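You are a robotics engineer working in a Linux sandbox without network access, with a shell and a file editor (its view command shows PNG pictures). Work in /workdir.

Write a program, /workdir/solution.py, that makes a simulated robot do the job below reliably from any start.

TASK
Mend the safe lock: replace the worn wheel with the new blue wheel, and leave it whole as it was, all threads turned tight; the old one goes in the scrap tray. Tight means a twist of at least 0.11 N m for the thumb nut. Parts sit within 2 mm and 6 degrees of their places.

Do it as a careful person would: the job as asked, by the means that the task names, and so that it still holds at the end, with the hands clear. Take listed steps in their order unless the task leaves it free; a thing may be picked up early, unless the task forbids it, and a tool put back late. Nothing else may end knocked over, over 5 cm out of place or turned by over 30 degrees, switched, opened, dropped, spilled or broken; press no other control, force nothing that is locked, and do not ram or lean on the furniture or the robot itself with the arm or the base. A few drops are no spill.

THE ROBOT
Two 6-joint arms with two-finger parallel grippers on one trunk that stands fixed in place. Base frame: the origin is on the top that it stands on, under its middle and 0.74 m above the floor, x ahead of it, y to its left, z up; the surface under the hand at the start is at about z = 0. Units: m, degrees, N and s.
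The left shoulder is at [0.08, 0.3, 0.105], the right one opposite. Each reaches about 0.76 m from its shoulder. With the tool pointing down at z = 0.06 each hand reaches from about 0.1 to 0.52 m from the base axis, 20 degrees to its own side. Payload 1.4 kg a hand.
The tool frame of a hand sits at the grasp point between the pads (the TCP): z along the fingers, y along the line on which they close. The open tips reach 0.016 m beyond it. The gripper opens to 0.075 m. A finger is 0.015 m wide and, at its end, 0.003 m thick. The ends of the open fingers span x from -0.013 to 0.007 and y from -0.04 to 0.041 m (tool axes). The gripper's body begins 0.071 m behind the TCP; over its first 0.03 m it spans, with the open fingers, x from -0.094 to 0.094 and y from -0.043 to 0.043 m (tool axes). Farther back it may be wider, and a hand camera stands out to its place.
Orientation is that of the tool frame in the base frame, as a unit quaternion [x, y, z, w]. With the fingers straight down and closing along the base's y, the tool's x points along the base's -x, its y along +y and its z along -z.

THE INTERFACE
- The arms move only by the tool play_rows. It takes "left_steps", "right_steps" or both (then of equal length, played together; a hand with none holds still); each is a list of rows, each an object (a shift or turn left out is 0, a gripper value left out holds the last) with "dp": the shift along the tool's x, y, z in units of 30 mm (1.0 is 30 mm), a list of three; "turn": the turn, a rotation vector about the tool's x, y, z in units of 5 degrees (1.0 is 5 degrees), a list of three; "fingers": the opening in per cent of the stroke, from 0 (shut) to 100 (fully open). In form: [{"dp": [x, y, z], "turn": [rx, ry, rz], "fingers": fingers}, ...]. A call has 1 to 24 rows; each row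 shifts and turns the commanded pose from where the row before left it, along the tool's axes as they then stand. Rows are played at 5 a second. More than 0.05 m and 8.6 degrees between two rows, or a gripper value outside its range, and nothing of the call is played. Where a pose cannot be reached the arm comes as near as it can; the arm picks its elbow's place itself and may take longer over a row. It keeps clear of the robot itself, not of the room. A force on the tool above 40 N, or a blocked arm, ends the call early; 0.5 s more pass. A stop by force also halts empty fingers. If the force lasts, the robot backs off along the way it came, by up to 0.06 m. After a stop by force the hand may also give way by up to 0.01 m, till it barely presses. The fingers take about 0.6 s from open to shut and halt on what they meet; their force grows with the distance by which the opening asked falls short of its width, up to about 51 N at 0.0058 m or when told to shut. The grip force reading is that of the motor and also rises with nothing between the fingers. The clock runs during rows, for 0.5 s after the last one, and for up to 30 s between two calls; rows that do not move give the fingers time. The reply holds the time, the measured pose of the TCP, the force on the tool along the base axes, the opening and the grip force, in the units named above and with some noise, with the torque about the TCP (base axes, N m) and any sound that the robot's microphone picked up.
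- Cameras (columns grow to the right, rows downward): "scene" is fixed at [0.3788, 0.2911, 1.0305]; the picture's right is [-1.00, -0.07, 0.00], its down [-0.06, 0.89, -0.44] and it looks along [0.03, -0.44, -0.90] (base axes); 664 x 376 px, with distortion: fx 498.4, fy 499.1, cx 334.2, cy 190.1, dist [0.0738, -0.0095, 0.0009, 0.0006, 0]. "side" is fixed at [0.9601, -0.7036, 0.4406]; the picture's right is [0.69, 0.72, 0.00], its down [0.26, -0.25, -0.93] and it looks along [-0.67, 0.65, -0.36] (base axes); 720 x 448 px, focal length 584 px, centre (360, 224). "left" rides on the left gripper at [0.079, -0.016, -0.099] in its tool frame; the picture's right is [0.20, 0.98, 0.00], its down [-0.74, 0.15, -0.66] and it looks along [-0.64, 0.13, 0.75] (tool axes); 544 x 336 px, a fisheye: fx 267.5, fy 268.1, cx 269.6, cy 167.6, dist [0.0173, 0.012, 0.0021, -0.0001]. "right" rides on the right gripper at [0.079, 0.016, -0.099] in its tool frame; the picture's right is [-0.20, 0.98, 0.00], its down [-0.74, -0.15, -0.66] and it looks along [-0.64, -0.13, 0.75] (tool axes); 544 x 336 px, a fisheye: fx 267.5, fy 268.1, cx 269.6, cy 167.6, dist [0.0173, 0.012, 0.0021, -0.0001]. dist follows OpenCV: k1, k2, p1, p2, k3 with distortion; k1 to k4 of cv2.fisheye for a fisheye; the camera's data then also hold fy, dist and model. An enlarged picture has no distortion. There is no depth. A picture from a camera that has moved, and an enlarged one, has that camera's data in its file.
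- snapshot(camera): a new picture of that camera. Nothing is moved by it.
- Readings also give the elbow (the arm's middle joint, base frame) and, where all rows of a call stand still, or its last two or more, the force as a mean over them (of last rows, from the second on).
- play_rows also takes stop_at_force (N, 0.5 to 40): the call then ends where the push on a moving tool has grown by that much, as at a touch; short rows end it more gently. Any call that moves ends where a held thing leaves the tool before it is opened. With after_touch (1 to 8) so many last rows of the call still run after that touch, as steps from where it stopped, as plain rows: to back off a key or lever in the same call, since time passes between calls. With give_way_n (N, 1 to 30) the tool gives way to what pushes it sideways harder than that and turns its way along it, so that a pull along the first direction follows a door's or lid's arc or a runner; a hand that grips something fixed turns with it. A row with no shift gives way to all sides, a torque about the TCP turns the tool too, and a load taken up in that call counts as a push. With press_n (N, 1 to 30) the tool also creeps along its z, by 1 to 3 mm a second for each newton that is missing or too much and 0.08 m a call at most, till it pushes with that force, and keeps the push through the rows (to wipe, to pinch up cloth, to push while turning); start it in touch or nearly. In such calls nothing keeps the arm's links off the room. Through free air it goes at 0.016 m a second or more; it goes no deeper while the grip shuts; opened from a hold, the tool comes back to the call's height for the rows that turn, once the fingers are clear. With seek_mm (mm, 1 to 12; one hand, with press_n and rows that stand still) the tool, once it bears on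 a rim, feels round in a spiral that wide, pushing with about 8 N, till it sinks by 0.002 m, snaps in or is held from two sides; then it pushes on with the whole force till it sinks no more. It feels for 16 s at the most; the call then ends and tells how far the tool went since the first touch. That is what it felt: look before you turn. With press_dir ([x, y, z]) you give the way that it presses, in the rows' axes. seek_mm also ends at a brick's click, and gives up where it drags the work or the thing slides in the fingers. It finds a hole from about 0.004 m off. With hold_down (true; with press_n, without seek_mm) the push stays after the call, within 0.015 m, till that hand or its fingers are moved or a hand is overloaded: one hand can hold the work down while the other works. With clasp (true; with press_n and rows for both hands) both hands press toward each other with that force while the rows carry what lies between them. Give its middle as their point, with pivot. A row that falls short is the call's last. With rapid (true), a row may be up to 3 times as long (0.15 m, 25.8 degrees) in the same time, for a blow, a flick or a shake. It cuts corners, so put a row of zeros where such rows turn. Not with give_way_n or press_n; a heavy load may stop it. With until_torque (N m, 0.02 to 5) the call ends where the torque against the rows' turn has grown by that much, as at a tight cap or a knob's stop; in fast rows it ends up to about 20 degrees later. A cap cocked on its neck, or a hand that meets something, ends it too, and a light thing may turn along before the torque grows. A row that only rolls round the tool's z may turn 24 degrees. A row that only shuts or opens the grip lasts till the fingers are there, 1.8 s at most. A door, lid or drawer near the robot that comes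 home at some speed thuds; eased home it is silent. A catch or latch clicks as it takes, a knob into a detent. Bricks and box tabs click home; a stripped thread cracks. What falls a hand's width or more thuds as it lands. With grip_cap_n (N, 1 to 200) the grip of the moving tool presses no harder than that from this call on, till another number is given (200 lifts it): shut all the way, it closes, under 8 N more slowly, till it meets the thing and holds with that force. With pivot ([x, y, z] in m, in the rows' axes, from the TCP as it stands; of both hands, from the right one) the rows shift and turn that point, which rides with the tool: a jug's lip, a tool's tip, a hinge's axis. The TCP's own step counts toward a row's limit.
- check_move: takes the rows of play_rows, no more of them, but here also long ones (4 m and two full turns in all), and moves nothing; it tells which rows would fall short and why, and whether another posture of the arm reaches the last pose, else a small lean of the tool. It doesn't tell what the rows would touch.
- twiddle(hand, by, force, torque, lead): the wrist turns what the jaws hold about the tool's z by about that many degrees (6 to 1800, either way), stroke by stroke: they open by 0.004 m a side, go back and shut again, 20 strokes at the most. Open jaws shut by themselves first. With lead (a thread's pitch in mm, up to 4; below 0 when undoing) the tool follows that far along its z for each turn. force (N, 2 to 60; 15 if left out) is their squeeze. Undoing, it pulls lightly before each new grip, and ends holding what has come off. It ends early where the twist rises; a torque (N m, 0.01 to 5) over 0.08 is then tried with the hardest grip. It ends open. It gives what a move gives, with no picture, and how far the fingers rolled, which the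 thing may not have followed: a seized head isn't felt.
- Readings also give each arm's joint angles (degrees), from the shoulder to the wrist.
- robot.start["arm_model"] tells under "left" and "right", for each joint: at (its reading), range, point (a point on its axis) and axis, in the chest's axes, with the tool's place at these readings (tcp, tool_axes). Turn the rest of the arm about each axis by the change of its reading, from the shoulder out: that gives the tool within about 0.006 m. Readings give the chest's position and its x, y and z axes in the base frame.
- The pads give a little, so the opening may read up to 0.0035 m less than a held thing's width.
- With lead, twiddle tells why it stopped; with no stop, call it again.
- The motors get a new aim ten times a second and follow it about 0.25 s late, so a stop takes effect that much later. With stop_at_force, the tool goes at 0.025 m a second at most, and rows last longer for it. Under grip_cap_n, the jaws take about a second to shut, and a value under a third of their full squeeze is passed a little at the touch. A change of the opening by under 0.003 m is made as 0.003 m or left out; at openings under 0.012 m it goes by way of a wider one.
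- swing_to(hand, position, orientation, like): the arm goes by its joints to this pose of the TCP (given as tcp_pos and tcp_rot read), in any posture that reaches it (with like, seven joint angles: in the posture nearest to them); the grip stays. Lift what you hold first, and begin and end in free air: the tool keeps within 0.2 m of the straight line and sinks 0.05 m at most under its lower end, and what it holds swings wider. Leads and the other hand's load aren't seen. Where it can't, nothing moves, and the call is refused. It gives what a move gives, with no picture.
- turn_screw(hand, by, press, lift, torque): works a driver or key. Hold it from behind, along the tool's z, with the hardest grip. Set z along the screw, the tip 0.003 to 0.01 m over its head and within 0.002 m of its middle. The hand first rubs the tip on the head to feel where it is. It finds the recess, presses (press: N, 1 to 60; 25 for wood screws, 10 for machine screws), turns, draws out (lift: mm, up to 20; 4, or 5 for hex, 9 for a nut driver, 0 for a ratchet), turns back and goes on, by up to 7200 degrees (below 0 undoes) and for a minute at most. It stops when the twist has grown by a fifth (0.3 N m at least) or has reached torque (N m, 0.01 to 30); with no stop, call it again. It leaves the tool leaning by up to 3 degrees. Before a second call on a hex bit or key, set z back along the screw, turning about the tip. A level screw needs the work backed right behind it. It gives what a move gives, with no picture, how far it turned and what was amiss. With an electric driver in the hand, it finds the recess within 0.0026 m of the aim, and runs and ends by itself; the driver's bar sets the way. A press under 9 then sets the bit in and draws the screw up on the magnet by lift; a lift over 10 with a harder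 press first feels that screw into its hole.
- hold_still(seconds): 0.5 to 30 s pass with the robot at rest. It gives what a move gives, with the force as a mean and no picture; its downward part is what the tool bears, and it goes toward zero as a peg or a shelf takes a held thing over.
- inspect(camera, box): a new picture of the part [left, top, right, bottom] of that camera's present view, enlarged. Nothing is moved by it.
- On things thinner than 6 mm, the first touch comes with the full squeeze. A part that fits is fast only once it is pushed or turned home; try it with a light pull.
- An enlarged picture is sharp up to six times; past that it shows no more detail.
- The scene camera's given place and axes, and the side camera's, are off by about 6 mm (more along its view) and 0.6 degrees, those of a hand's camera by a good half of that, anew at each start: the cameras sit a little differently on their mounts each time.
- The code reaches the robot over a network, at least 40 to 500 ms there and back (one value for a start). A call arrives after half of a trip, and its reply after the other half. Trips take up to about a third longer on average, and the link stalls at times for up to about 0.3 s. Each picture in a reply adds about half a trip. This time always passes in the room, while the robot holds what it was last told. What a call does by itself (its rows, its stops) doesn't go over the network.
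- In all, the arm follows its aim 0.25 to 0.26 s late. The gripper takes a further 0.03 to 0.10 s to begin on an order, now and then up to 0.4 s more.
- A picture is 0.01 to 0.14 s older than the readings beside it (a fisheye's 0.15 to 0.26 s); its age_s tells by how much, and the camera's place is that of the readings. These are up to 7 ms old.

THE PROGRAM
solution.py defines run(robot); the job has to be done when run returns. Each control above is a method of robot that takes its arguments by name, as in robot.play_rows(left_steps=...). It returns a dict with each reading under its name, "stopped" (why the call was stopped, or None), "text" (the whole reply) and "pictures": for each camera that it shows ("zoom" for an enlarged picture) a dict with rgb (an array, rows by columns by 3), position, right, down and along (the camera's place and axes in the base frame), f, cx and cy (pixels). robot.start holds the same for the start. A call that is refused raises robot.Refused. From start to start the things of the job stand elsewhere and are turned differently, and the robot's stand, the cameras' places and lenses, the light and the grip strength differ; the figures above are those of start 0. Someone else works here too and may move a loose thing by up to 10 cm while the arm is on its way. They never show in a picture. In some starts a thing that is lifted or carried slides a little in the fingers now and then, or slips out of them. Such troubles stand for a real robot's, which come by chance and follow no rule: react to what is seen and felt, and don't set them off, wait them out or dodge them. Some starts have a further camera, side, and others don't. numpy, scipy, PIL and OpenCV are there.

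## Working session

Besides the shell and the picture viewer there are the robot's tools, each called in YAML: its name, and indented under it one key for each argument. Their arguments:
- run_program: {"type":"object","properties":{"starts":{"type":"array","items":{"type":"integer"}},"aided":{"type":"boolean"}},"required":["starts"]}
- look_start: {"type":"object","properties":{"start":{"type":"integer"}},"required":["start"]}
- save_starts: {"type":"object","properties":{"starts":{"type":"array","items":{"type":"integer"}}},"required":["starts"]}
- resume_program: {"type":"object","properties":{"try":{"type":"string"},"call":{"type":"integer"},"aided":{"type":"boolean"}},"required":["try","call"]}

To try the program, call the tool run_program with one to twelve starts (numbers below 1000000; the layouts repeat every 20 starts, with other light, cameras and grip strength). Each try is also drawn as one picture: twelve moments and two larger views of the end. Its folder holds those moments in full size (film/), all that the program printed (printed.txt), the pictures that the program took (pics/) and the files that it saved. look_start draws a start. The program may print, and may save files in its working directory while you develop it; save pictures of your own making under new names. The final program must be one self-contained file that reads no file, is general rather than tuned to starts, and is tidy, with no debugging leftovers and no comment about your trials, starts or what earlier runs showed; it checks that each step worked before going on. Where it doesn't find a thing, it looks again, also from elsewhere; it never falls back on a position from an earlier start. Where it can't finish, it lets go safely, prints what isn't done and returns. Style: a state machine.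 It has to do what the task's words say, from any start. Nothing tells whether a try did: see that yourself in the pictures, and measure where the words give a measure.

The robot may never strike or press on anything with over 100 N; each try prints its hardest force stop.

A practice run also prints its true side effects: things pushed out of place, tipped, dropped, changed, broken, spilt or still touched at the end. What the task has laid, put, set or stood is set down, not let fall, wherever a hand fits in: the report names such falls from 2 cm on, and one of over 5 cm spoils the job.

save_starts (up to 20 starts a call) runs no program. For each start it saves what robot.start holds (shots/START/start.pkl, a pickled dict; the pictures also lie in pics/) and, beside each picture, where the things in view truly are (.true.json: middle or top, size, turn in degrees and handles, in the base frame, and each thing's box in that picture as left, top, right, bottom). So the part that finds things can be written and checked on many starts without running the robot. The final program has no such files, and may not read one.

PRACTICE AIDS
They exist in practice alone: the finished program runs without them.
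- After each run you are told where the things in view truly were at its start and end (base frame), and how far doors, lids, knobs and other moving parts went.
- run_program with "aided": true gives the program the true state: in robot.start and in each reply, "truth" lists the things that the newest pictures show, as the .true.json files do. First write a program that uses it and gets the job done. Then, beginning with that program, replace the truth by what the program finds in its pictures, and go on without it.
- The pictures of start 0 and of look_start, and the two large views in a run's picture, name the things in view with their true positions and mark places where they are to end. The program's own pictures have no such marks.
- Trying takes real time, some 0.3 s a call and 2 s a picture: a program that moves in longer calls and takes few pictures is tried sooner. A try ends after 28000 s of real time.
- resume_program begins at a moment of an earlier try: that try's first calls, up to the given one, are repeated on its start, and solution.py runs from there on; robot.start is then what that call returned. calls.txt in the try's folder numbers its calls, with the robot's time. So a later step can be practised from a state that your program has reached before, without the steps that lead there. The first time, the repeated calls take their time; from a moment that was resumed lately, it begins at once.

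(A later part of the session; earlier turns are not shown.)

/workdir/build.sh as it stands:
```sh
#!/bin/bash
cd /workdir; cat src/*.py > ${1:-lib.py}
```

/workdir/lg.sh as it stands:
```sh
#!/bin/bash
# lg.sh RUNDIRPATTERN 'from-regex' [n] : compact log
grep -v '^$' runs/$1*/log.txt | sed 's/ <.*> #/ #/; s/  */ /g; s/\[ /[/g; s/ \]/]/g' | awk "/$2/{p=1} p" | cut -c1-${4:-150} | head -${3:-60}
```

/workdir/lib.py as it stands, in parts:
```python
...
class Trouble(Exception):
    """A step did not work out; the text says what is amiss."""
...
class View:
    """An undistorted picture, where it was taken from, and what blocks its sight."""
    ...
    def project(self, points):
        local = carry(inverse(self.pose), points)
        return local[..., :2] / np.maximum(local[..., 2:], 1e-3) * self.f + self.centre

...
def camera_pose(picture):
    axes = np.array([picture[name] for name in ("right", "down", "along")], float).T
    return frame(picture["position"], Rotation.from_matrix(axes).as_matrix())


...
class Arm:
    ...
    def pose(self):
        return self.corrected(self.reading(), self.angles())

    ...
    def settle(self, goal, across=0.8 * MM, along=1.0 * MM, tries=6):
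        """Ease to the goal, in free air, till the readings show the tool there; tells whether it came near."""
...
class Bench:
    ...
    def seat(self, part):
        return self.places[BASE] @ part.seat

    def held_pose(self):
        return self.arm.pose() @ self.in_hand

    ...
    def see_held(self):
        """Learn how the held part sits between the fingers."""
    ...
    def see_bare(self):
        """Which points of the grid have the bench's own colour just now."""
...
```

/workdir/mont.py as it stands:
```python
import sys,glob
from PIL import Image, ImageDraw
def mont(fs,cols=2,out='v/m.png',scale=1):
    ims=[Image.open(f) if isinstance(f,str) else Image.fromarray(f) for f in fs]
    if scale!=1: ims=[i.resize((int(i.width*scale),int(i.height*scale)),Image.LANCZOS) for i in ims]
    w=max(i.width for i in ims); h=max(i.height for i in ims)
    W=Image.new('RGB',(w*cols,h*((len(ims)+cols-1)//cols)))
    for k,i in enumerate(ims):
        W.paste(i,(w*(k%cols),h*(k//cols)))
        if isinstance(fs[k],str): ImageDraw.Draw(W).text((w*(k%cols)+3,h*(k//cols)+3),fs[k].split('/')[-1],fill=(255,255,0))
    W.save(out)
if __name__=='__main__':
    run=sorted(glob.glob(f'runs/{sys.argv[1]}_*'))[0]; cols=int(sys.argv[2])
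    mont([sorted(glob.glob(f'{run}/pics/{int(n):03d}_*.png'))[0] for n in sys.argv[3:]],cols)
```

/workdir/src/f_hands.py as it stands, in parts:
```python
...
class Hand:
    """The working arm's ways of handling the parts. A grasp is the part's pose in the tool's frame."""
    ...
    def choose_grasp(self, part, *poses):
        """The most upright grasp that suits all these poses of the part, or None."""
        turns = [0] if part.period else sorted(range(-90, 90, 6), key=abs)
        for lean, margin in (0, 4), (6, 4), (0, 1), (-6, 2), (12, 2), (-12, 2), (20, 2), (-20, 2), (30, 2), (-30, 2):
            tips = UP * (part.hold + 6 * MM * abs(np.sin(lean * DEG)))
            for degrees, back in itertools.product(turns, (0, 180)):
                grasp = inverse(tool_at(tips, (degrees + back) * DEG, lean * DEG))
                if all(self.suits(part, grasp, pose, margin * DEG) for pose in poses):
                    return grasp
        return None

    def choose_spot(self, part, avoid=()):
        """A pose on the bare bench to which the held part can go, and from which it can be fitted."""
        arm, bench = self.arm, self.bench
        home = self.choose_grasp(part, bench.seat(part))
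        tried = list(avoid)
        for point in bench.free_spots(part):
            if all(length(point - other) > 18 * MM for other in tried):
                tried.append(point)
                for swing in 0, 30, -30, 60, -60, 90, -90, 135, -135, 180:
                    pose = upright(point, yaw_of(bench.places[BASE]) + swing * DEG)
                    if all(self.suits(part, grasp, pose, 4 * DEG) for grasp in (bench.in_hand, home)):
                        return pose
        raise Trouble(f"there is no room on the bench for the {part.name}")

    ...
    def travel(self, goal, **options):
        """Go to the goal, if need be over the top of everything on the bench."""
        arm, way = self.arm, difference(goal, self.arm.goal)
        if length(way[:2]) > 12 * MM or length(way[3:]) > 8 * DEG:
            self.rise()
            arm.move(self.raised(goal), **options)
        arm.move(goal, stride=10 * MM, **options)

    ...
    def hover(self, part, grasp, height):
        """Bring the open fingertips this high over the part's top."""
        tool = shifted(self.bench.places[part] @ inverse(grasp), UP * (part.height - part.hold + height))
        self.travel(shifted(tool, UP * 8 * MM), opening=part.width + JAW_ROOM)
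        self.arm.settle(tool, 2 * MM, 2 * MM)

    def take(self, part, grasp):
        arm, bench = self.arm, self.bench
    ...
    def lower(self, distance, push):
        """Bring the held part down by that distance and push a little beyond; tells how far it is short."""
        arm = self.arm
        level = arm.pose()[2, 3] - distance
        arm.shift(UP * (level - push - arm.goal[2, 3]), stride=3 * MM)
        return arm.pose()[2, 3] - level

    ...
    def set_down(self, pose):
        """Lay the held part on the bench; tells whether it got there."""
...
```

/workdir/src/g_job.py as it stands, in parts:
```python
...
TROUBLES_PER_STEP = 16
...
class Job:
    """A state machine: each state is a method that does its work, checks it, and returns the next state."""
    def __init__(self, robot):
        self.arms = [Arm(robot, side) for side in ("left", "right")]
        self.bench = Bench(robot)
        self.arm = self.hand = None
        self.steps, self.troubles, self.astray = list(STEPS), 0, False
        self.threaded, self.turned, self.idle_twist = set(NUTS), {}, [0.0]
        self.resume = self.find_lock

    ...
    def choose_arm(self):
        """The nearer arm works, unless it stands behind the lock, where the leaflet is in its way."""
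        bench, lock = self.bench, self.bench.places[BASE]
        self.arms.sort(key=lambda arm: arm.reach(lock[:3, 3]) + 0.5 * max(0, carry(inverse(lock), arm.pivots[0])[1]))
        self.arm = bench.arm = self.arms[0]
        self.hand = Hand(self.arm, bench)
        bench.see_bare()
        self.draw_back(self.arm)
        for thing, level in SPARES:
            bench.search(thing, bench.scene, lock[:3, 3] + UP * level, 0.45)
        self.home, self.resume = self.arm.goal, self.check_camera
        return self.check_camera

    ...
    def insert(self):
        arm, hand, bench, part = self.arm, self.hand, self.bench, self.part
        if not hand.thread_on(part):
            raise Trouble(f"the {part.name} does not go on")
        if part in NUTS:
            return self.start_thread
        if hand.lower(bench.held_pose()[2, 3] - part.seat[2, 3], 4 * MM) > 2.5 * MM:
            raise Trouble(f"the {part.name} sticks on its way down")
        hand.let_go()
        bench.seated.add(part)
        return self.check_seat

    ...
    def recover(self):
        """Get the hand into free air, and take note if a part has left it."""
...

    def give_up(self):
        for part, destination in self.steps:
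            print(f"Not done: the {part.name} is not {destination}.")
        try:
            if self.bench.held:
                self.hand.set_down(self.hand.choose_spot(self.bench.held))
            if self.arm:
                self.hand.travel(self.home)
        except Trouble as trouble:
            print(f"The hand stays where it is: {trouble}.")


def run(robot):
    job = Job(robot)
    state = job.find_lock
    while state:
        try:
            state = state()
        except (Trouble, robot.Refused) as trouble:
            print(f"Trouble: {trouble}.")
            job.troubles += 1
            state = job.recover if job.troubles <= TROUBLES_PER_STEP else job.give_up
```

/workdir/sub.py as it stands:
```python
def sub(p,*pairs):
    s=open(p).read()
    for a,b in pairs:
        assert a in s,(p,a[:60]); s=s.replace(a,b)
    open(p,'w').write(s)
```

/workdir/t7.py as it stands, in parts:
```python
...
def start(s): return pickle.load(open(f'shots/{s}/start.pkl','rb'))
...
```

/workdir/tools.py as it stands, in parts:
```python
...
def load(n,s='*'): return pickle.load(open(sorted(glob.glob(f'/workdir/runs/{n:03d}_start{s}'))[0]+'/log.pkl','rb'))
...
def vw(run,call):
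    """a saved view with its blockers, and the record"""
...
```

View /workdir/runs/029_start20/film.png

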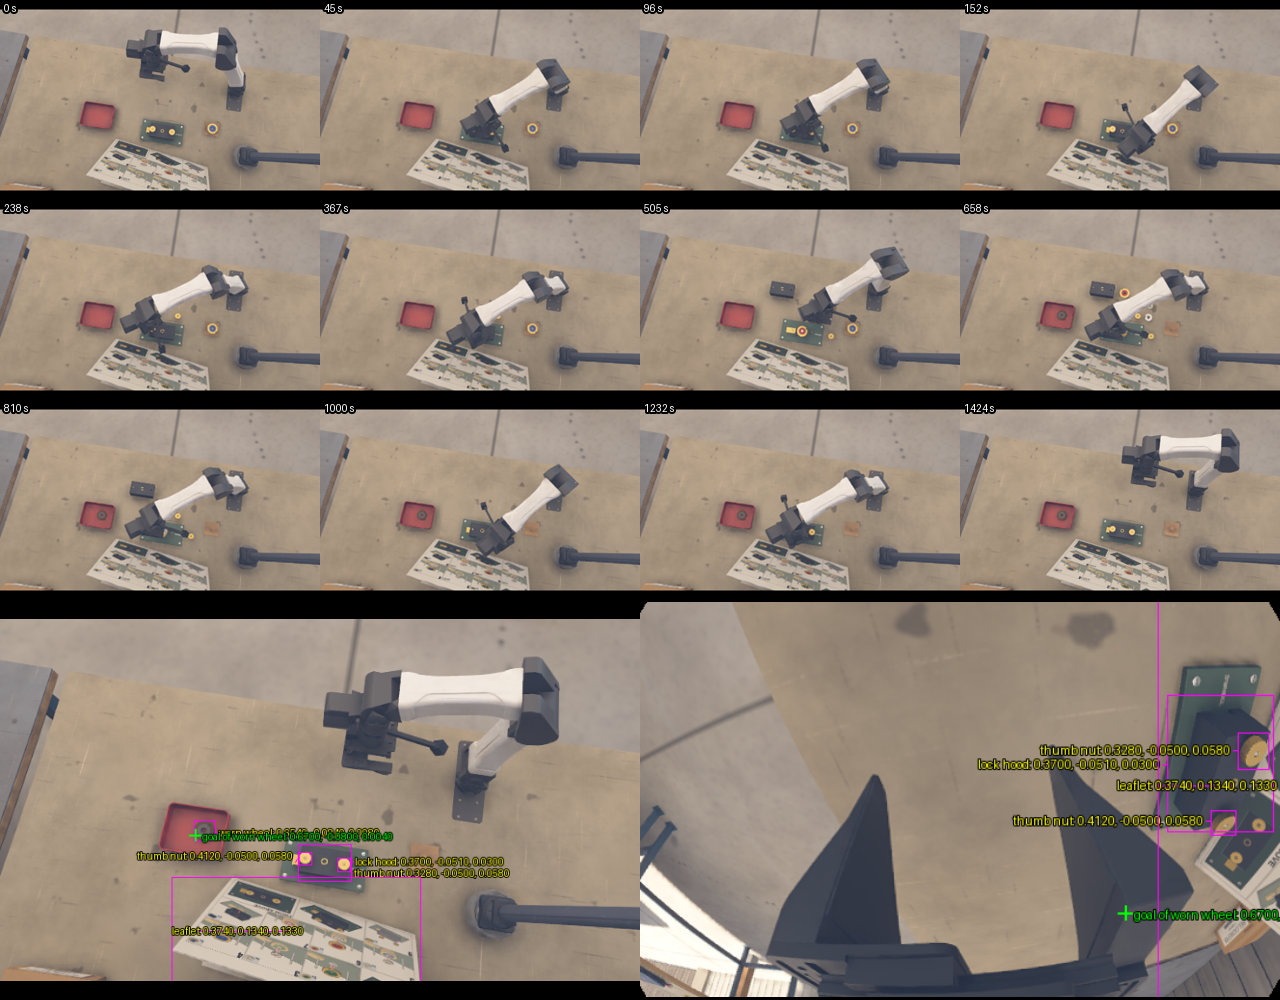

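```bash
cd /workdir; ./lg.sh 029_start20 'scrap worn' 24 140; echo ...; ./lg.sh 029_start20 'insert hood' 90 150 | grep -v '^ held\|approach\|pick\|^ see'
```

```text
[scrap worn wheel] t=597 call=404 cpu=19
 see scrap tra Arm True 0.84/103 [674.6 -91.5 -1.7] y0.1 t0 d [7.6 -1.1 -1.7] #408
 lower [2.5 5.] short 0.8 at [652.4 -96.2 16.8] F [1.0, 1.2, 2.9]
 see worn whee Arm True 0.91/159 n-0.5 [655.5 -94.3 4.] y18.9 t0 d [5.2 0.3 1.7] #415
worn wheel: put in the scrap tray
[approach blue wheel] t=612 call=415 cpu=21
 see blue whee Arm True 0.97/169 n0.0 [148.6 -105.1 12.4] y-0.5 t0 d [-3.3 0. 0.4] #419
[pick blue wheel] t=619 call=419 cpu=22
 see blue whee Arm True 0.97/169 n0.0 [149.5 -104.6 12.4] y-0.5 t0 d [0.9 0.5 -0.1] #424
 grip 44.8 tips [149.3 -103.5 13.7] h 0 tilt 0 F [0.4, -1.0, 0.5]
 held 0.92/142 n0.0 [0.5 -0. -0.3 -0.1 0.3 -0.] #432
[insert blue wheel] t=640 call=432 cpu=23
 lock 0.91/298 [-0.2 0.4 0.1 -0. -0. 0.] held-seat [-0. 1.2 36.4 0.1 -0.1 0.3] #439
 held 0.87/135 n0.0 [0. 0. -0.1 -0. -0. 0.] #440
 lower drift [0. 0. 0.] [4.9 7.] short -8.1 at [369.8 -57.4 39.9] F [0.1, 0.5, 0.8]
 lower [18.3 4.] short -0.4 at [370. -57.4 21.2] F [0.3, 0.2, 4.8]
[check_seat blue wheel] t=670 call=452 cpu=24
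 lock 0.86/426 [0.2 -0. 0.1 -0.1 0. 0.] #454
 see blue whee Arm True 0.76/100 n-0.5 [370. -57.8 21.] y-0.7 t0 d [0.2 -0.4 -0.6] #455
blue wheel: fitted
[approach spacer] t=672 call=455 cpu=25
 see spacer Arm True 0.95/93 [259.3 -198.9 -1.] y-0.5 t0 d [1.5 -0.3 -0.7] #459
[pick spacer] t=678 call=459 cpu=25
 see spacer Arm True 1.00/98 [259. -197.8 -0.8] y-0.5 t0 d [-0.4 1.1 0.2] #464
...
[insert hood] t=866 call=589 cpu=37
 lock 1.00/50 [0.1 0.2 -0.1 -0. 0. -0.] held-seat [-0.9 -1.6 60.9 -0.1 0.1 -0.] #596
 lower drift [0. 0. 0.] [7. 7.] short -6.3 at [369.7 -57.2 17.7] F [0.1, 0.4, -0.8]
 lower [9.7 4.] short 7.7 at [369.9 -56.8 15.7] F [4.6, 1.8, 7.7]
TROUBLE: the hood sticks on its way down (call 605)
[recover hood] t=892 call=605 cpu=37
[insert hood] t=895 call=607 cpu=37
 lock 1.00/52 [0.1 0. -0.2 -0. -0. -0.] held-seat [-1.3 1.8 65.3 0.1 0.4 -0.1] #611
 lower drift [0. 0. 0.] [7.1 7.] short -6.1 at [369.4 -57.6 17.9] F [0.1, 1.6, -1.0]
 lower [9.9 4.] short -0.4 at [369.3 -57. 7.6] F [1.1, 1.7, 3.9]
[check_seat hood] t=920 call=623 cpu=38
 lock 0.83/330 [-0.2 1.3 0.4 -0.5 -0. 0.1] #625
hood: fitted
 grip 23.2 tips [307. -139.9 3.5] h 0 tilt 0 F [-0.5, -0.1, -0.4]
[insert outer thumb nut] t=944 call=642 cpu=38
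 lock 0.82/247 [0.6 -0.5 -0.5 -0.3 0.3 -0.1] held-seat [1.3 -0.2 22.6 -0.5 0.1 -0.2] #647
 lower drift [0. 0. 0.] [5.8 7.] short -0.3 at [327.6 -57.7 64.7] F [1.2, 1.5, 6.8]
 lock 0.89/280 [-0. -0.3 0.6 -0.1 -0. 0.] held-seat [-0.3 -0.9 12.9 -0.1 0.1 0.1] #654
 lower drift [-0.2 -0.7 0.] [6.6 7.] short -6.9 at [327.5 -55.7 58.1] F [0.4, 0.4, 0.1]
[start_thread outer thumb nut] t=965 call=660 cpu=39
 lower [1.1 3.] short -0.4 at [327.8 -55.6 56.6] F [2.3, 2.8, 5.6]
[run_down outer thumb nut] t=972 call=665 cpu=39
 lock 0.80/440x7 [-4.2 -0.1 -0.3 -0.2 -0.5 -0.1] #671
0.00 0.03 0.06 0.03 0.04 0.02 0.04 0.02 0.07 0.04 -0.01 0.04 0.04 0.08 
[tighten outer thumb nut] t=1151 call=758 cpu=41
 grip 23.8 tips [327. -57. 58.1] h 132 tilt 0 F [0.0, 0.9, 2.6]
0.22,0.27,0.32,0.33,0.33,0.33 outer thumb nut: turned with 0.29 N m
[check_nut outer thumb nut] t=1162 call=767 cpu=41
 lock 0.91/498 [1.6 -1.2 -0.8 0.8 0.2 -0.] #769
outer thumb nut: fitted
 grip 23.8 tips [238.8 -56.8 6.3] h 138 tilt 0 F [0.3, -0.5, -0.7]
[insert bolt-side thumb nut] t=1180 call=783 cpu=41
 lock 0.98/416 [-1.2 0.8 1.4 -0.1 0.1 0.2] held-seat [0.5 0.2 24. -0.2 0.1 -0.1] #790
 lower drift [-0.2 -0.7 0.] [6.7 7.] short 1.2 at [412.4 -57.6 66.2] F [2.5, 1.3, 6.1]
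 lock 0.98/394 [0.4 -0.4 0.4 0. 0. -0.] held-seat [3. -0.6 14.4 0.3 -0.4 -0.1] #798
 lower drift [1.8 -1.2 0.] [6.1 7.] short 1.7 at [409.6 -56.4 66.7] F [2.6, 2.1, 6.8]
 lock 0.98/395 [0.1 -0.3 0.2 -0.2 0.1 0.1] held-seat [0.1 0.4 14.8 0.1 -0.2 0.2] #804
 lower drift [1.6 -0.9 0.1] [6.6 7.] short -3.7 at [410.7 -57.5 61.3] F [-1.9, -0.9, 0.1]
[start_thread bolt-side thumb nut] t=1212 call=809 cpu=42
 lower [4.3 3.] short 1.4 at [410.1 -57.9 58.4] F [1.6, 2.4, 5.2]
[run_down bolt-side thumb nut] t=1222 call=814 cpu=42
 lock 0.78/457x7 [0.5 0.6 1.5 -0. -0.3 0.] #821
0.08 0.03 0.10 0.02 0.03 0.05 0.02 0.07 0.03 0.06 0.07 0.04 0.08 
[tighten bolt-side thumb nut] t=1402 call=907 cpu=44
 grip 23.8 tips [410.8 -58.4 55.8] h 125 tilt 8 F [0.7, 1.2, 2.8]
0.31,0.28,0.28,0.38,0.38,0.38 bolt-side thumb nut: turned with 0.33 N m
[check_nut bolt-side thumb nut] t=1416 call=917 cpu=44
 lock 0.94/581 [1.5 -1. -1.3 0.2 0.3 -0.1] #919
bolt-side thumb nut: fitted
[withdraw] t=1417 call=920 cpu=44
The lock is mended.
END t 1423.7 calls 923
<blue w [370. -50. 25.] y0.0 t0> <lock h [370. -51. 30.] y0.0 t0> <thumb [328. -50. 58.] y-122.0 t0> <thumb [412. -50. 58.] y46.0 t0> <worn w [654. -8
```

```bash
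cd /workdir; cat > e2.py <<'E'
from sub import sub
s=open('src/g_job.py').read()
a=s.index('    def give_up(self):'); 
s=s[:a]+'''    def give_up(self):
        """Lay down what is held, and take the hand out of the way."""
        if self.arm:
            self.recover()
            if self.bench.held:
                self.hand.set_down(self.hand.choose_spot(self.bench.held))
            self.hand.travel(self.home)


def run(robot):
    job = Job(robot)
    state = job.find_lock
    while state and job.troubles <= TROUBLES_PER_STEP + 3:
        try:
            state = state()
        except (Trouble, ValueError, robot.Refused) as trouble:
            print(f"Trouble: {trouble}.")
            job.troubles += 1
            state = job.recover if job.troubles <= TROUBLES_PER_STEP else job.give_up
    for part, destination in job.steps:
        print(f"Not done: the {part.name} is not {destination}.")
'''
open('src/g_job.py','w').write(s)
sub('src/g_job.py',
('''                return grasp
        raise Trouble(f"the fingers cannot get at the {part.name}")
''','''                return grasp
        self.astray = True
        raise Trouble(f"the fingers cannot get at the {part.name}")
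'''),
('''        if hand.lower(bench.held_pose()[2, 3] - part.seat[2, 3], 4 * MM) > 2.5 * MM:
            raise Trouble(f"the {part.name} sticks on its way down")
''','''        if hand.lower(bench.held_pose()[2, 3] - part.seat[2, 3], 4 * MM) > 2.5 * MM:
            bench.see_held()
            if hand.lower(bench.held_pose()[2, 3] - part.seat[2, 3], 6 * MM) > 2.5 * MM:
                raise Trouble(f"the {part.name} sticks on its way down")
'''),
('''        self.arm = self.hand = None
''','''        self.arm = self.hand = self.home = None
'''),
('''        self.hand = Hand(self.arm, bench)
        bench.see_bare()''','''        self.hand, self.home = Hand(self.arm, bench), self.arm.goal
        bench.see_bare()'''))
sub('src/f_hands.py',
('''        home = self.choose_grasp(part, bench.seat(part))
        tried = list(avoid)''','''        grasps = [grasp for grasp in (bench.in_hand, self.choose_grasp(part, bench.seat(part))) if grasp is not None]
        tried = list(avoid)'''),
("for grasp in (bench.in_hand, home)):","for grasp in grasps):"),
('''        self.arm.settle(tool, 2 * MM, 2 * MM)

    def take''','''        if not self.arm.settle(tool, 2 * MM, 2 * MM) and self.arm.pose()[2, 3] > tool[2, 3] + 4 * MM:
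            raise Trouble(f"something is in the way over the {part.name}")

    def take'''))
E
python3 e2.py && ./build.sh && echo ok
```

```text
ok
```

run_program:
  starts: [46,35,56,10]
  aided: true

```text
start 46: the program ran to its end; ended at 1519 s after 861 calls; force stops 0; side effects: none; picture: runs/030_start46/film.png
truly, at the start (base frame, m): blue wheel middle [0.1, -0.05, 0.016], turned 0.0 degrees; lock hood middle [0.32, 0.0, 0.03], turned 0.0 degrees; thumb nut middle [0.278, 0.0, 0.058], turned 0.0 degrees; thumb nut middle [0.362, 0.0, 0.058], turned 0.0 degrees; scrap top [0.62, -0.03, 0.004], turned 0.0 degrees; leaflet middle [0.433, 0.202, 0.133], turned 14.0 degrees; scrap tray middle [0.62, -0.03, 0.015], turned 0.0 degrees
truly, at the end (base frame, m): blue wheel middle [0.32, 0.0, 0.025], turned 0.0 degrees; lock hood middle [0.32, -0.001, 0.03], turned 0.0 degrees; thumb nut middle [0.278, 0.0, 0.058], turned 65.0 degrees; thumb nut middle [0.362, 0.0, 0.058], turned 49.0 degrees; worn wheel middle [0.611, -0.037, 0.008], turned 26.0 degrees; scrap top [0.62, -0.03, 0.004], turned 0.0 degrees; leaflet middle [0.433, 0.202, 0.133], turned 14.0 degrees
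TROUBLE: the arm was stopped: stopped in row 7 (right hand): the held thing left the tool; the commanded pose is now the measured 
TROUBLE: the blue wheel lay elsewhere than expected (call 421)
END t 1517.9 calls 860

start 35: the program ran to its end; ended at 1426 s after 855 calls; force stops 0; side effects: none; picture: runs/030_start35/film.png
truly, at the start (base frame, m): blue wheel middle [0.53, 0.389, 0.016], turned -135.0 degrees; lock hood middle [0.41, 0.198, 0.03], turned -135.0 degrees; thumb nut middle [0.44, 0.228, 0.058], turned -135.0 degrees; thumb nut middle [0.38, 0.168, 0.058], turned -135.0 degrees; scrap top [0.177, 0.007, 0.004], turned -135.0 degrees; relocker box middle [0.311, -0.41, 0.035], turned -135.0 degrees; leaflet middle [0.626, 0.041, 0.133], turned -155.0 degrees; scrap tray middle [0.177, 0.007, 0.015], turned -135.0 degrees
truly, at the end (base frame, m): blue wheel middle [0.41, 0.198, 0.025], turned -136.0 degrees; lock hood middle [0.41, 0.198, 0.03], turned -135.0 degrees; thumb nut middle [0.44, 0.228, 0.058], turned -68.0 degrees; thumb nut middle [0.38, 0.168, 0.058], turned -80.0 degrees; worn wheel middle [0.165, 0.028, 0.008], turned 113.0 degrees; scrap top [0.177, 0.007, 0.004], turned -135.0 degrees; relocker box middle [0.311, -0.41, 0.035], turned -135.0 degrees; scrap tray middle [0.177, 0.007, 0.015], turned -135.0 degrees; leaflet middle [0.626, 0.041, 0.133], turned -155.0 degrees
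TROUBLE: the hood lay elsewhere than expected (call 552)
END t 1425.8 calls 854

start 56: the program ran to its end; ended at 2990 s after 2369 calls; force stops 0; side effects: none; picture: runs/030_start56/film.png
truly, at the start (base frame, m): blue wheel middle [0.53, 0.389, 0.016], turned -135.0 degrees; lock hood middle [0.41, 0.198, 0.03], turned -135.0 degrees; thumb nut middle [0.44, 0.228, 0.058], turned -135.0 degrees; thumb nut middle [0.38, 0.168, 0.058], turned -135.0 degrees; scrap top [0.177, 0.007, 0.004], turned -135.0 degrees; relocker box middle [0.311, -0.41, 0.035], turned -135.0 degrees; leaflet middle [0.593, 0.109, 0.133], turned -143.0 degrees; scrap tray middle [0.177, 0.007, 0.015], turned -135.0 degrees
truly, at the end (base frame, m): blue wheel middle [0.41, 0.198, 0.025], turned -135.0 degrees; lock hood middle [0.41, 0.198, 0.03], turned -135.0 degrees; thumb nut middle [0.44, 0.227, 0.058], turned 164.0 degrees; thumb nut middle [0.379, 0.29, 0.007], turned -50.0 degrees; worn wheel middle [0.169, 0.025, 0.008], turned 110.0 degrees; scrap top [0.177, 0.007, 0.004], turned -135.0 degrees; relocker box middle [0.311, -0.41, 0.035], turned -135.0 degrees; leaflet middle [0.596, 0.109, 0.133], turned -142.0 degrees; scrap tray middle [0.177, 0.007, 0.015], turned -135.0 degrees
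TROUBLE: the arm was stopped: stopped in row 5 (left hand): the held thing left the tool; the commanded pose is now the measured o
TROUBLE: the outer thumb nut lay elsewhere than expected (call 168)
END t 2989.6 calls 2368

start 10: the program ran to its end; ended at 1670 s after 889 calls; force stops 0; side effects: none; picture: runs/030_start10/film.png
truly, at the start (base frame, m): blue wheel middle [0.25, 0.3, 0.016], turned -90.0 degrees; lock hood middle [0.3, 0.08, 0.03], turned -90.0 degrees; thumb nut middle [0.3, 0.122, 0.058], turned -90.0 degrees; thumb nut middle [0.3, 0.038, 0.058], turned -90.0 degrees; scrap top [0.27, -0.22, 0.004], turned -90.0 degrees; scrap tray middle [0.27, -0.22, 0.015], turned -90.0 degrees; relocker box middle [0.66, -0.42, 0.035], turned -90.0 degrees; leaflet middle [0.618, 0.025, 0.133], turned -99.0 degrees; dial ring box middle [0.66, 0.56, 0.055], turned -89.0 degrees
truly, at the end (base frame, m): blue wheel middle [0.3, 0.08, 0.025], turned -91.0 degrees; lock hood middle [0.3, 0.081, 0.03], turned -90.0 degrees; thumb nut middle [0.3, 0.122, 0.058], turned -23.0 degrees; thumb nut middle [0.3, 0.038, 0.058], turned -39.0 degrees; worn wheel middle [0.267, -0.204, 0.008], turned -67.0 degrees; scrap top [0.27, -0.22, 0.004], turned -90.0 degrees; scrap tray middle [0.27, -0.22, 0.015], turned -90.0 degrees; relocker box middle [0.66, -0.42, 0.035], turned -90.0 degrees; leaflet middle [0.618, 0.025, 0.133], turned -99.0 degrees
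END t 1668.9 calls 888
```

```bash
cd /workdir; wc -l runs/030_start56/log.txt; grep -n '^\[' runs/030_start56/log.txt | awk '{print $0}' | cut -c1-70 | sed -n '1,14p'; echo; grep -n '^\[' runs/030_start56/log.txt | tail -12 | cut -c1-70; tail -22 runs/030_start56/log.txt | cut -c1-170
```

```text
273 runs/030_start56/log.txt
1:[find_lock outer thumb nut] t=0 call=0 cpu=1
7:[choose_arm outer thumb nut] t=0 call=3 cpu=2
10:[check_camera outer thumb nut] t=6 call=10 cpu=4
12:[check_arm outer thumb nut] t=9 call=13 cpu=4
18:[find_spares outer thumb nut] t=34 call=29 cpu=6
19:[loosen outer thumb nut] t=34 call=29 cpu=6
23:[lay_aside outer thumb nut] t=210 call=141 cpu=7
25:[recover outer thumb nut] t=213 call=144 cpu=7
26:[find_part outer thumb nut] t=216 call=147 cpu=7
37:[recover outer thumb nut] t=235 call=168 cpu=16
38:[approach outer thumb nut] t=239 call=171 cpu=16
40:[pick outer thumb nut] t=243 call=175 cpu=16
44:[lay_aside outer thumb nut] t=256 call=185 cpu=17
49:[loosen bolt-side thumb nut] t=269 call=196 cpu=17

232:[recover outer thumb nut] t=1897 call=1437 cpu=53
233:[run_down outer thumb nut] t=1900 call=1440 cpu=53
236:[tighten outer thumb nut] t=1954 call=1470 cpu=54
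242:[recover outer thumb nut] t=2169 call=1669 cpu=54
243:[run_down outer thumb nut] t=2172 call=1672 cpu=54
246:[tighten outer thumb nut] t=2226 call=1702 cpu=55
252:[recover outer thumb nut] t=2446 call=1904 cpu=56
253:[run_down outer thumb nut] t=2449 call=1907 cpu=56
256:[tighten outer thumb nut] t=2500 call=1935 cpu=56
262:[recover outer thumb nut] t=2720 call=2137 cpu=57
263:[run_down outer thumb nut] t=2723 call=2140 cpu=57
266:[tighten outer thumb nut] t=2774 call=2168 cpu=57
[recover outer thumb nut] t=2446 call=1904 cpu=56
[run_down outer thumb nut] t=2449 call=1907 cpu=56
    lock 0.83/462  [ 0.  -0.1 -0.5 -0.   0.   0. ] #1916
0.00 0.03 0.02 
[tighten outer thumb nut] t=2500 call=1935 cpu=56
    grip 23.4 tips [427.2 238.4  57. ] h 81 tilt 1 F [-2.2, -1.5, 1.5]
0.03,0.02,0.05,0.02,-0.02,0.01,0.04,0.02,0.07,0.04,0.01,0.01,0.02,0.04,0.02,0.05,0.08,0.05,0.06,0.05,0.02,0.02,0.07,0.05,0.01,0.03,0.06,0.05,0.05,0.0,0.05,0.02,0.04,0.05,
0.07,0.07,0.04,0.01,0.04,0.03,0.03,0.01,0.07,0.02,0.01,0.05,0.05,0.05,0.06,0.03,0.07,0.01,0.03,0.05,0.01,0.02,0.05,0.06,0.0,0.07,0.0,0.03,0.05,0.08,0.01,0.05,0.0,0.05,0.0
0.05,0.02,0.05,0.04,0.05,0.02,0.0,0.04,0.02,0.01,0.04,0.06,0.05,0.01,0.04,0.07,0.04,0.05,0.03,0.07,0.03,0.06,0.05,0.03,0.03,0.01,0.02,0.03,0.03,0.02,0.02,0.03,0.05,0.03,0
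0.03,0.04,0.02,0.04,0.07,0.01,0.03,0.02,0.05,0.04,0.05,0.04,0.02,0.0,0.06,-0.01,0.01,0.03,0.01,0.03,0.06,0.01,0.0,0.02,0.05,0.05,0.03,0.02,0.06,0.03,0.06,0.04,0.03,0.05,0
[recover outer thumb nut] t=2720 call=2137 cpu=57
[run_down outer thumb nut] t=2723 call=2140 cpu=57
    lock 0.86/477  [-0.5  0.2  0.1 -0.  -0.2  0. ] #2148
0.04 0.02 0.04 
[tighten outer thumb nut] t=2774 call=2168 cpu=57
    grip 23.4 tips [427.5 239.2  57.4] h 81 tilt 1 F [-0.7, -1.0, 2.3]
-0.01,0.05,0.05,0.06,0.02,0.0,0.04,0.02,0.01,0.05,0.05,-0.01,0.02,0.03,0.02,0.03,0.06,0.01,0.03,0.02,0.04,0.01,-0.01,-0.01,0.07,0.04,0.03,0.05,0.03,-0.01,0.07,0.05,0.02,0
0.01,0.02,0.0,0.07,0.03,0.01,0.04,0.01,0.03,0.05,0.03,0.05,0.06,0.03,0.06,-0.01,0.02,0.04,0.07,0.03,0.04,0.04,0.03,0.05,0.06,0.03,0.02,0.03,0.05,0.04,0.04,0.02,0.03,0.06,
0.04,0.03,0.03,0.07,0.03,0.05,0.0,0.03,0.05,0.04,0.03,0.02,0.06,0.06,0.06,0.05,0.03,0.03,0.04,0.03,0.06,0.06,0.03,0.05,0.05,0.03,0.04,0.03,0.0,0.03,0.07,0.04,0.03,0.07,0.
0.07,0.01,0.06,0.06,0.04,0.02,0.06,0.06,0.01,0.05,0.05,0.02,0.04,0.08,0.07,0.05,0.03,0.04,0.07,0.04,0.05,0.06,0.06,0.03,0.05,0.05,0.07,0.05,0.05,0.06,0.08,0.03,0.04,0.07,
END t 2989.6 calls 2368
<blue w [410. 198.  25.] y-135.0 t0> <lock h [410. 198.  30.] y-135.0 t0> <thumb  [440. 227.  58.] y164.0 t180> <thumb  [379. 290.   7.] y-50.0 t0> <worn w [169.  25.   8
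```

```bash
cd /workdir; sed -n '19,48p' runs/030_start56/log.txt | sed 's/  */ /g' | cut -c1-230;  ./lg.sh 030_start56 'approach outer thumb nut. t=(8|9|1[0-9])[0-9][0-9] ' 22 140; ls runs/030_start56/*.jpg
```

```text
[loosen outer thumb nut] t=34 call=29 cpu=6
 lock 0.94/438 [-1.4 0.4 -1.1 -0.8 0.3 -0. ] #34
0.00 -0.03 -0.03 -0.01 0.01 -0.07 -0.07 -0.05 -0.06 -0.05 -0.05 -0.04 0.02 free
 held 1.00/90 [ 0.8 -0. -2.3 -0.2 1.3 -0. ] #141
[lay_aside outer thumb nut] t=210 call=141 cpu=7
TROUBLE: the arm was stopped: stopped in row 5 (left hand): the held thing left the tool; the commanded pose is now the measured one (call 144)
[recover outer thumb nut] t=213 call=144 cpu=7
[find_part outer thumb nut] t=216 call=147 cpu=7
 see outer thu Arm False 0.82/18 [272.9 312.9 3.2] <thumb [285. 309. 7.] y179.0 t180> <thumb [380. 168. 58.] y-135.0 t0> #150
 see outer thu Arm False 0.00/0 [269.9 319.9 3.4] <thumb [285. 309. 7.] y179.0 t180> <thumb [380. 168. 58.] y-135.0 t0> #151
 see outer thu Arm False 1.00/2 [352.6 165.7 2.1] <thumb [285. 309. 7.] y179.0 t180> <thumb [380. 168. 58.] y-135.0 t0> #152
 see outer thu Arm False 0.82/18x4 [271. 305.6 2.2] <thumb [285. 309. 7.] y179.0 t180> <thumb [380. 168. 58.] y-135.0 t0> #153
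 see outer thu Arm False 1.00/17x4 [273.9 315.3 2.1] <thumb [285. 309. 7.] y179.0 t180> <thumb [380. 168. 58.] y-135.0 t0> #154
 see outer thu Arm False 1.00/11x4 [273.7 321.4 1.6] <thumb [285. 309. 7.] y179.0 t180> <thumb [380. 168. 58.] y-135.0 t0> #155
 see outer thu Arm False 0.74/102 [268.8 320.7 -4.6] <thumb [285. 309. 7.] y179.0 t180> <thumb [380. 168. 58.] y-135.0 t0> #161
 see outer thu Arm False 0.43/26x4 [306.1 179.6 -1.3] <thumb [285. 309. 7.] y179.0 t180> <thumb [380. 168. 58.] y-135.0 t0> #162
 see outer thu Arm True 0.93/83 [268.7 320.1 -6.3] y-134.9 t0 d [ 0.7 3.1 -4. ] <thumb [285. 309. 7.] y179.0 t180> <thumb [380. 168. 58.] y-135.0 t0> #168
TROUBLE: the outer thumb nut lay elsewhere than expected (call 168)
[recover outer thumb nut] t=235 call=168 cpu=16
[approach outer thumb nut] t=239 call=171 cpu=16
 see outer thu Arm True 0.70/96 [271.2 322.7 -6.2] y-134.9 t0 d [2.5 2.6 0.2] <thumb [285. 309. 7.] y179.0 t180> <thumb [380. 168. 58.] y-135.0 t0> #175
[pick outer thumb nut] t=243 call=175 cpu=16
 see outer thu Arm True 0.80/109 [271.3 322.1 -5.1] y-134.9 t0 d [ 0.2 -0.6 1.1] <thumb [285. 309. 7.] y179.0 t180> <thumb [380. 168. 58.] y-135.0 t0> #178
 grip 23.2 tips [270.9 324. 0.6] h 45 tilt 0 F [0.8, -0.4, 0.5]
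 held 0.80/72 [-0.2 -0.1 -1.4 0.1 1.2 -0. ] #185
[lay_aside outer thumb nut] t=256 call=185 cpu=17
 held 0.81/73x11 [ 0. 0. 0.2 0.1 0.3 -0. ] #190
 lower [9.2 6. ] short -4.3 at [334. 268.8 -4.3] F [0.8, 1.2, 4.5]
 see outer thu Arm True 0.79/107 [332.8 269.1 -4.5] y-134.6 t0 d [-1.2 -0.8 -0.9] #196
outer thumb nut: laid aside
[approach outer thumb nut] t=902 call=639 cpu=47
 see outer thu Arm True 0.73/99 [334.1 271. -4.8] y-134.6 t0 d [1.3 1.9 -0.3] #643
[pick outer thumb nut] t=906 call=643 cpu=47
 see outer thu Arm True 0.79/107 [333.7 269.7 -4.1] y-134.6 t0 d [-0.4 -1.3 0.7] #648
 grip 23.2 tips [333.3 271.2 1.4] h 45 tilt 0 F [0.9, -0.2, 0.5]
 held 0.80/75x11 [0.2 -0. -1.2 0.2 0.2 0.] #658
[insert outer thumb nut] t=929 call=658 cpu=48
 lock 0.90/265 [-0.1 0.7 -0.4 -0.2 -0. -0.1] held-seat [-0.3 -1.1 23. 0. -0.5 -0.] #663
 held 0.82/75 [-0. -0.1 0.1 -0.1 -0.2 -0.] #664
 lower drift [-0.7 0.6 0.1] [5.7 7.] short -8.9 at [426.1 238.1 56.1] F [0.1, -0.5, 0.7]
[start_thread outer thumb nut] t=950 call=673 cpu=48
 lower [-0.9 3.] short -5.0 at [426.1 238.1 52.] F [0.4, 0.1, 1.0]
[run_down outer thumb nut] t=959 call=678 cpu=48
 lock 0.86/484 [-0. 0. 0.4 -0.2 0.3 0.] #684
0.02 0.00 0.04 0.01 -0.02 0.05 0.05 -0.02 -0.04 0.03 0.00 0.05 0.04 
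[tighten outer thumb nut] t=1130 call=769 cpu=49
 grip 23.5 tips [427.3 238. 58.4] h 80 tilt 1 F [-1.0, -0.3, 2.0]
0.07,0.02,0.03,0.03,0.03,0.05,0.04,-0.01,0.08,-0.03,0.01,0.01,0.04,0.05,0.07,0.05,0.05,0.04,0.04,0.04,0.03,0.06,0.04,0.08,0.08,0.05,0.03,0.0
0.05,0.03,-0.02,0.01,0.06,0.01,0.03,0.02,0.05,0.04,0.0,0.05,0.0,0.03,0.04,0.05,0.07,0.05,0.03,0.05,0.03,0.04,0.03,0.02,0.06,0.01,0.02,0.0,0.
0.04,0.03,0.02,0.03,0.04,-0.01,0.05,0.05,0.05,0.03,0.06,0.02,0.06,0.04,0.09,0.04,0.08,0.06,0.04,0.05,0.02,0.06,0.04,0.05,-0.01,0.03,0.02,0.0
0.06,0.04,0.01,0.05,0.06,0.02,0.06,0.05,0.05,0.05,0.04,0.07,0.03,0.05,0.04,0.04,0.05,0.05,0.0,0.01,0.05,0.08,0.05,0.02,0.02,0.06,0.02,0.04,0
[recover outer thumb nut] t=1352 call=972 cpu=50
runs/030_start56/bad_150_see.jpg
runs/030_start56/bad_151_see.jpg
runs/030_start56/bad_152_see.jpg
runs/030_start56/bad_153_see.jpg
runs/030_start56/bad_154_see.jpg
runs/030_start56/bad_155_see.jpg
runs/030_start56/bad_161_see.jpg
runs/030_start56/bad_162_see.jpg
runs/030_start56/bad_507_held.jpg
runs/030_start56/bad_581_held.jpg
```

```bash
cd /workdir; rm -f v/m.png; python3 - <<'E'
import dbg
from tools import *
a=cv2.imread('start0/pics/000_side.png'); print(a.shape)
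d=json.load(open('start0/pics/000_side.json')); d['rgb']=a; v=View(d,camera_pose(d)); p=v.project(np.array([.3988,-.2946,.2])); print(p)
x,y=p.astype(int); crop=a[max(0,y-120):y+100,max(0,x-130):x+130]; crop=cv2.resize(crop,None,fx=2,fy=2,interpolation=cv2.INTER_CUBIC)
v,d=vw('030_start56',178); b=cv2.resize(v.image.astype(np.uint8)[...,::-1],(crop.shape[0],)*2)
cv2.imwrite('v/m.png',np.hstack([crop,b]))
s=pickle.load(open('shots/56/start.pkl','rb')); m=s['arm_model']['left']; print(m['range'],m['axis'])
E
```

```text
(448, 720, 3)
[283.  207.2]
[[-148.0, 173.0], [-88.0, 118.0], [0.0, 0.0], [2.0, 175.0], [-88.0, 88.0], [2.0, 178.0], [-118.0, 118.0]] [[0.0, 0.0, -1.0], [0.0084, 1.0, 0.0], [0.0, 0.0, 0.0], [0.0084, 1.0, 0.0], [0.0084, 1.0, 0.0], [1.0, -0.0084, -0.0053], [0.0054, 0.0074, 1.0]]
```

View /workdir/v/m.png

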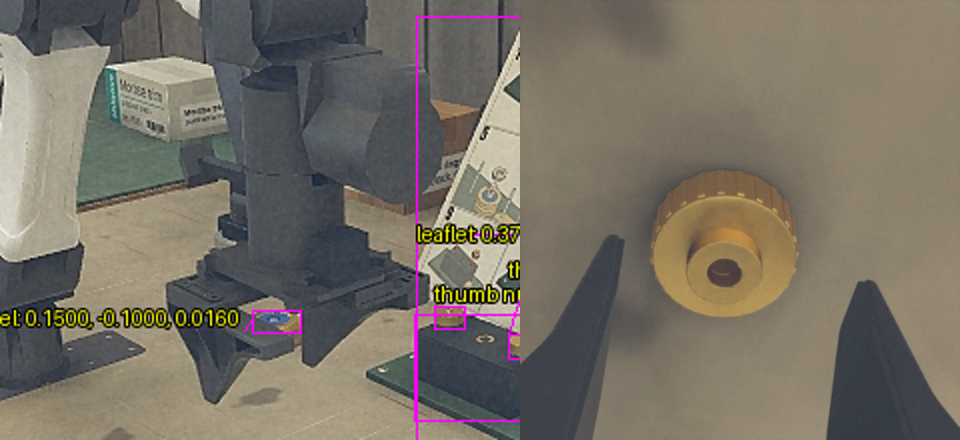

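```bash
cd /workdir; cat > t22.py <<'E'
import dbg,sys
from tools import *
for run in sys.argv[1:]:
  last=None; prev=None
  for c in sorted(int(f.split('/')[-1][:-4]) for f in glob.glob(f'runs/{run}*/vw/*.pkl')):
    d=pickle.load(open(glob.glob(f'runs/{run}*/vw/{c}.pkl')[0],'rb'))
    for t in d['truth']:
        if t['name']=='leaflet':
            now=(t['centre'],t['yaw'])
            if now!=last: print(run,prev,'->',c,d['state'],now); last=now
            prev=(c,d['state'])
E
python3 t22.py 030_start56; rm -f v/m.png; ls runs/030_start56/film | head -20 | tr '\n' ' '
```

```text
030_start56 None -> 1 find_lock ([0.593, 0.109, 0.133], -143.0)
030_start56 (190, 'lay_aside') -> 658 pick ([0.596, 0.109, 0.133], -142.0)
00_0s.png 01_72s.png 02_156s.png 03_310s.png 04_592s.png 05_814s.png 06_1117s.png 07_1524s.png 08_2076s.png 09_2423s.png 10_2829s.png 11_2990s.png 
```

```bash
cd /workdir; ls runs/030_start56 | head -20 | tr '\n' ' '; ls runs/030_start56/pics | wc -l; ls runs/030_start56/pics | sed -n '60,66p'| tr '\n' ' '; sed -n '200,204p' runs/030_start56/calls.txt | cut -c1-200; du -sh runs; df -h /workdir | tail -1; rm -f v/m.png; python3 - <<'E'
import cv2,numpy as np
f='runs/030_start56/film/'
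ims=[cv2.imread(f+n) for n in('00_0s.png','03_310s.png','04_592s.png','05_814s.png')]
print(ims[0].shape)
cv2.imwrite('v/m.png',np.vstack([np.hstack(ims[:2]),np.hstack(ims[2:])]))
E
```

```text
bad_150_see.jpg bad_151_see.jpg bad_152_see.jpg bad_153_see.jpg bad_154_see.jpg bad_155_see.jpg bad_161_see.jpg bad_162_see.jpg bad_507_held.jpg bad_581_held.jpg calls.txt film film.png log.txt pics printed.txt solution.py st vw 248
184_zoom.png 185_zoom.json 185_zoom.png 186_zoom.json 186_zoom.png 190_zoom.json 190_zoom.png 200 279.1 s play_rows
201 280.9 s play_rows
202 281.0 s inspect
203 283.0 s play_rows
204 284.8 s play_rows
1.3G	runs
/dev/vda        252G  3.0G   79G   4% /
(400, 640, 3)
```

View /workdir/v/m.png

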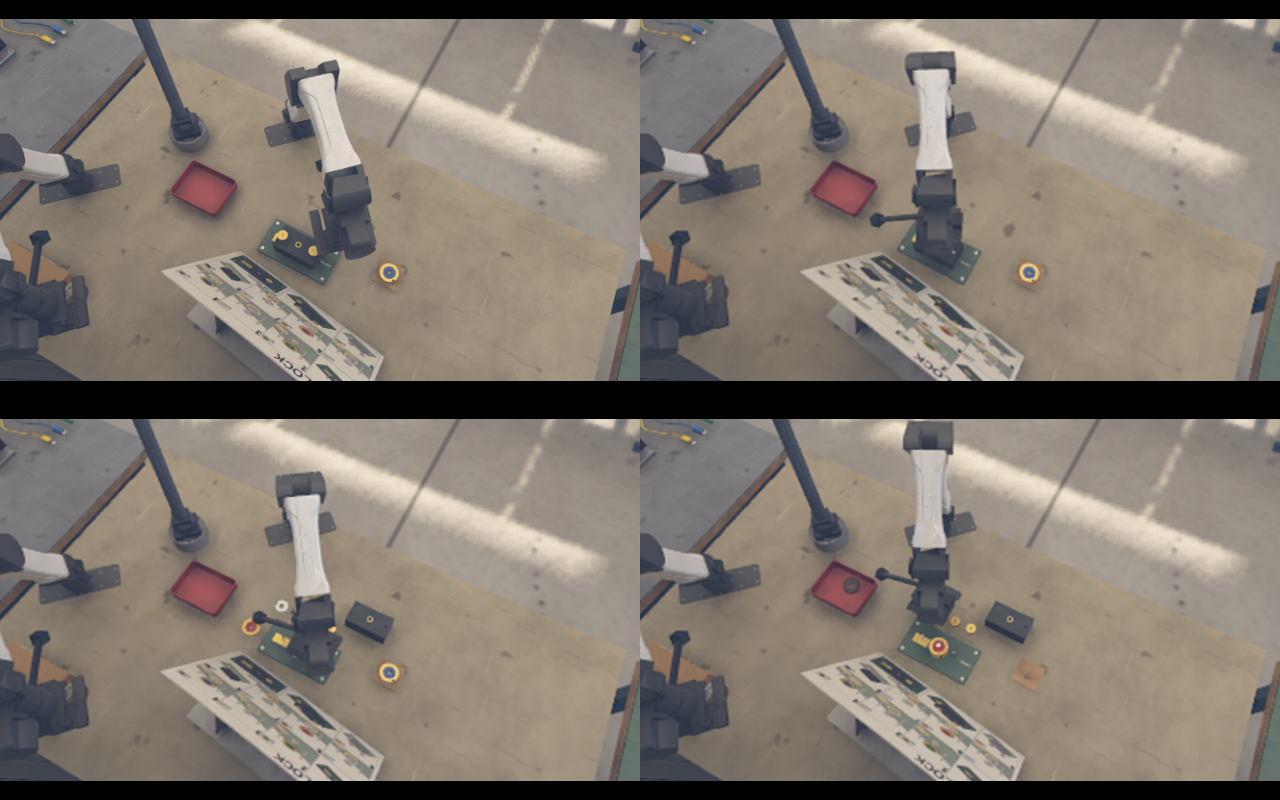

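```bash
cd /workdir; python3 - <<'E'
import cv2,numpy as np,glob
fs=sorted(glob.glob('runs/030_start56/film/*.png')); g=[cv2.imread(f,0).astype(np.float32) for f in fs]
for f,i in zip(fs,g):
    print(f.split('/')[-1],[np.round(cv2.phaseCorrelate(g[0][y:y+48,x:x+48],i[y:y+48,x:x+48])[0],1).tolist() for x,y in((170,255),(320,330))],end='; ')
print()
import json
for f in sorted(glob.glob('runs/030_start56/pics/*.json')):
    d=json.load(open(f))
    if d['position'][2]>.8: print(f.split('/')[-1][:-10],end=' ')
E
grep -n '^\[' runs/030_start56/log.txt | sed -n '14,60p' | awk -F'[][]' '{printf "%s%s; ",$2,$3}' | sed 's/ cpu=[0-9]*//g; s/call=/#/g' | cut -c1-1500
```

```text
00_0s.png [[0.0, 0.0], [0.0, 0.0]]; 01_72s.png [[-0.0, -0.0], [-0.1, -0.0]]; 02_156s.png [[-0.0, -0.1], [-0.1, -0.0]]; 03_310s.png [[-0.0, -0.1], [-0.1, 0.0]]; 04_592s.png [[-0.0, -0.0], [-0.1, -0.0]]; 05_814s.png [[-0.1, 1.4], [0.4, 0.9]]; 06_1117s.png [[-0.1, 1.4], [0.4, 0.9]]; 07_1524s.png [[-0.1, 1.4], [0.4, 0.9]]; 08_2076s.png [[-0.1, 1.4], [0.4, 0.9]]; 09_2423s.png [[-0.1, 1.4], [0.4, 0.8]]; 10_2829s.png [[-0.1, 1.5], [0.4, 0.8]]; 11_2990s.png [[-0.1, 1.6], [0.4, 0.8]]; 
000_ 001 002 003 004 008 009 010 011 171 186 193 218 2448_ 360 384 416 440 467 loosen bolt-side thumb nut t=269 #196; lay_aside bolt-side thumb nut t=461 #316; approach hood t=473 #327; pick hood t=473 #327; lay_aside hood t=490 #339; approach drive cam t=507 #352; pick drive cam t=507 #352; lay_aside drive cam t=532 #370; approach red wheel t=546 #381; pick red wheel t=546 #381; lay_aside red wheel t=562 #393; approach spacer t=577 #405; pick spacer t=577 #405; lay_aside spacer t=596 #418; approach worn wheel t=608 #429; pick worn wheel t=608 #429; scrap worn wheel t=626 #442; approach blue wheel t=642 #453; pick blue wheel t=650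 #457; insert blue wheel t=670 #470; check_seat blue wheel t=698 #488; approach spacer t=699 #491; pick spacer t=705 #495; insert spacer t=722 #507; check_seat spacer t=750 #529; approach red wheel t=752 #532; pick red wheel t=756 #536; insert red wheel t=777 #549; check_seat red wheel t=799 #565; approach drive cam t=801 #568; pick drive cam t=807 #572; insert drive cam t=820 #581; check_seat drive cam t=844 #598; approach hood t=846 #601; pick hood t=852 #605; insert hood t=867 #615; check_seat hood t=900 #636; approach outer thumb nut t=902 #639; pick outer thumb nut t=906 #643; insert outer thumb nut t=929 #658; start_thread outer thumb nut t=950 #673; run_down outer thumb nut t=959 #678; tighten outer thumb nut t=1130 #769; recover outer thumb nut t=1352 #972; run_down outer thumb nut t=1354 #975; tighten outer thumb nut t=1406 #1003; recover outer thumb nut t=1624 #1204; 
```

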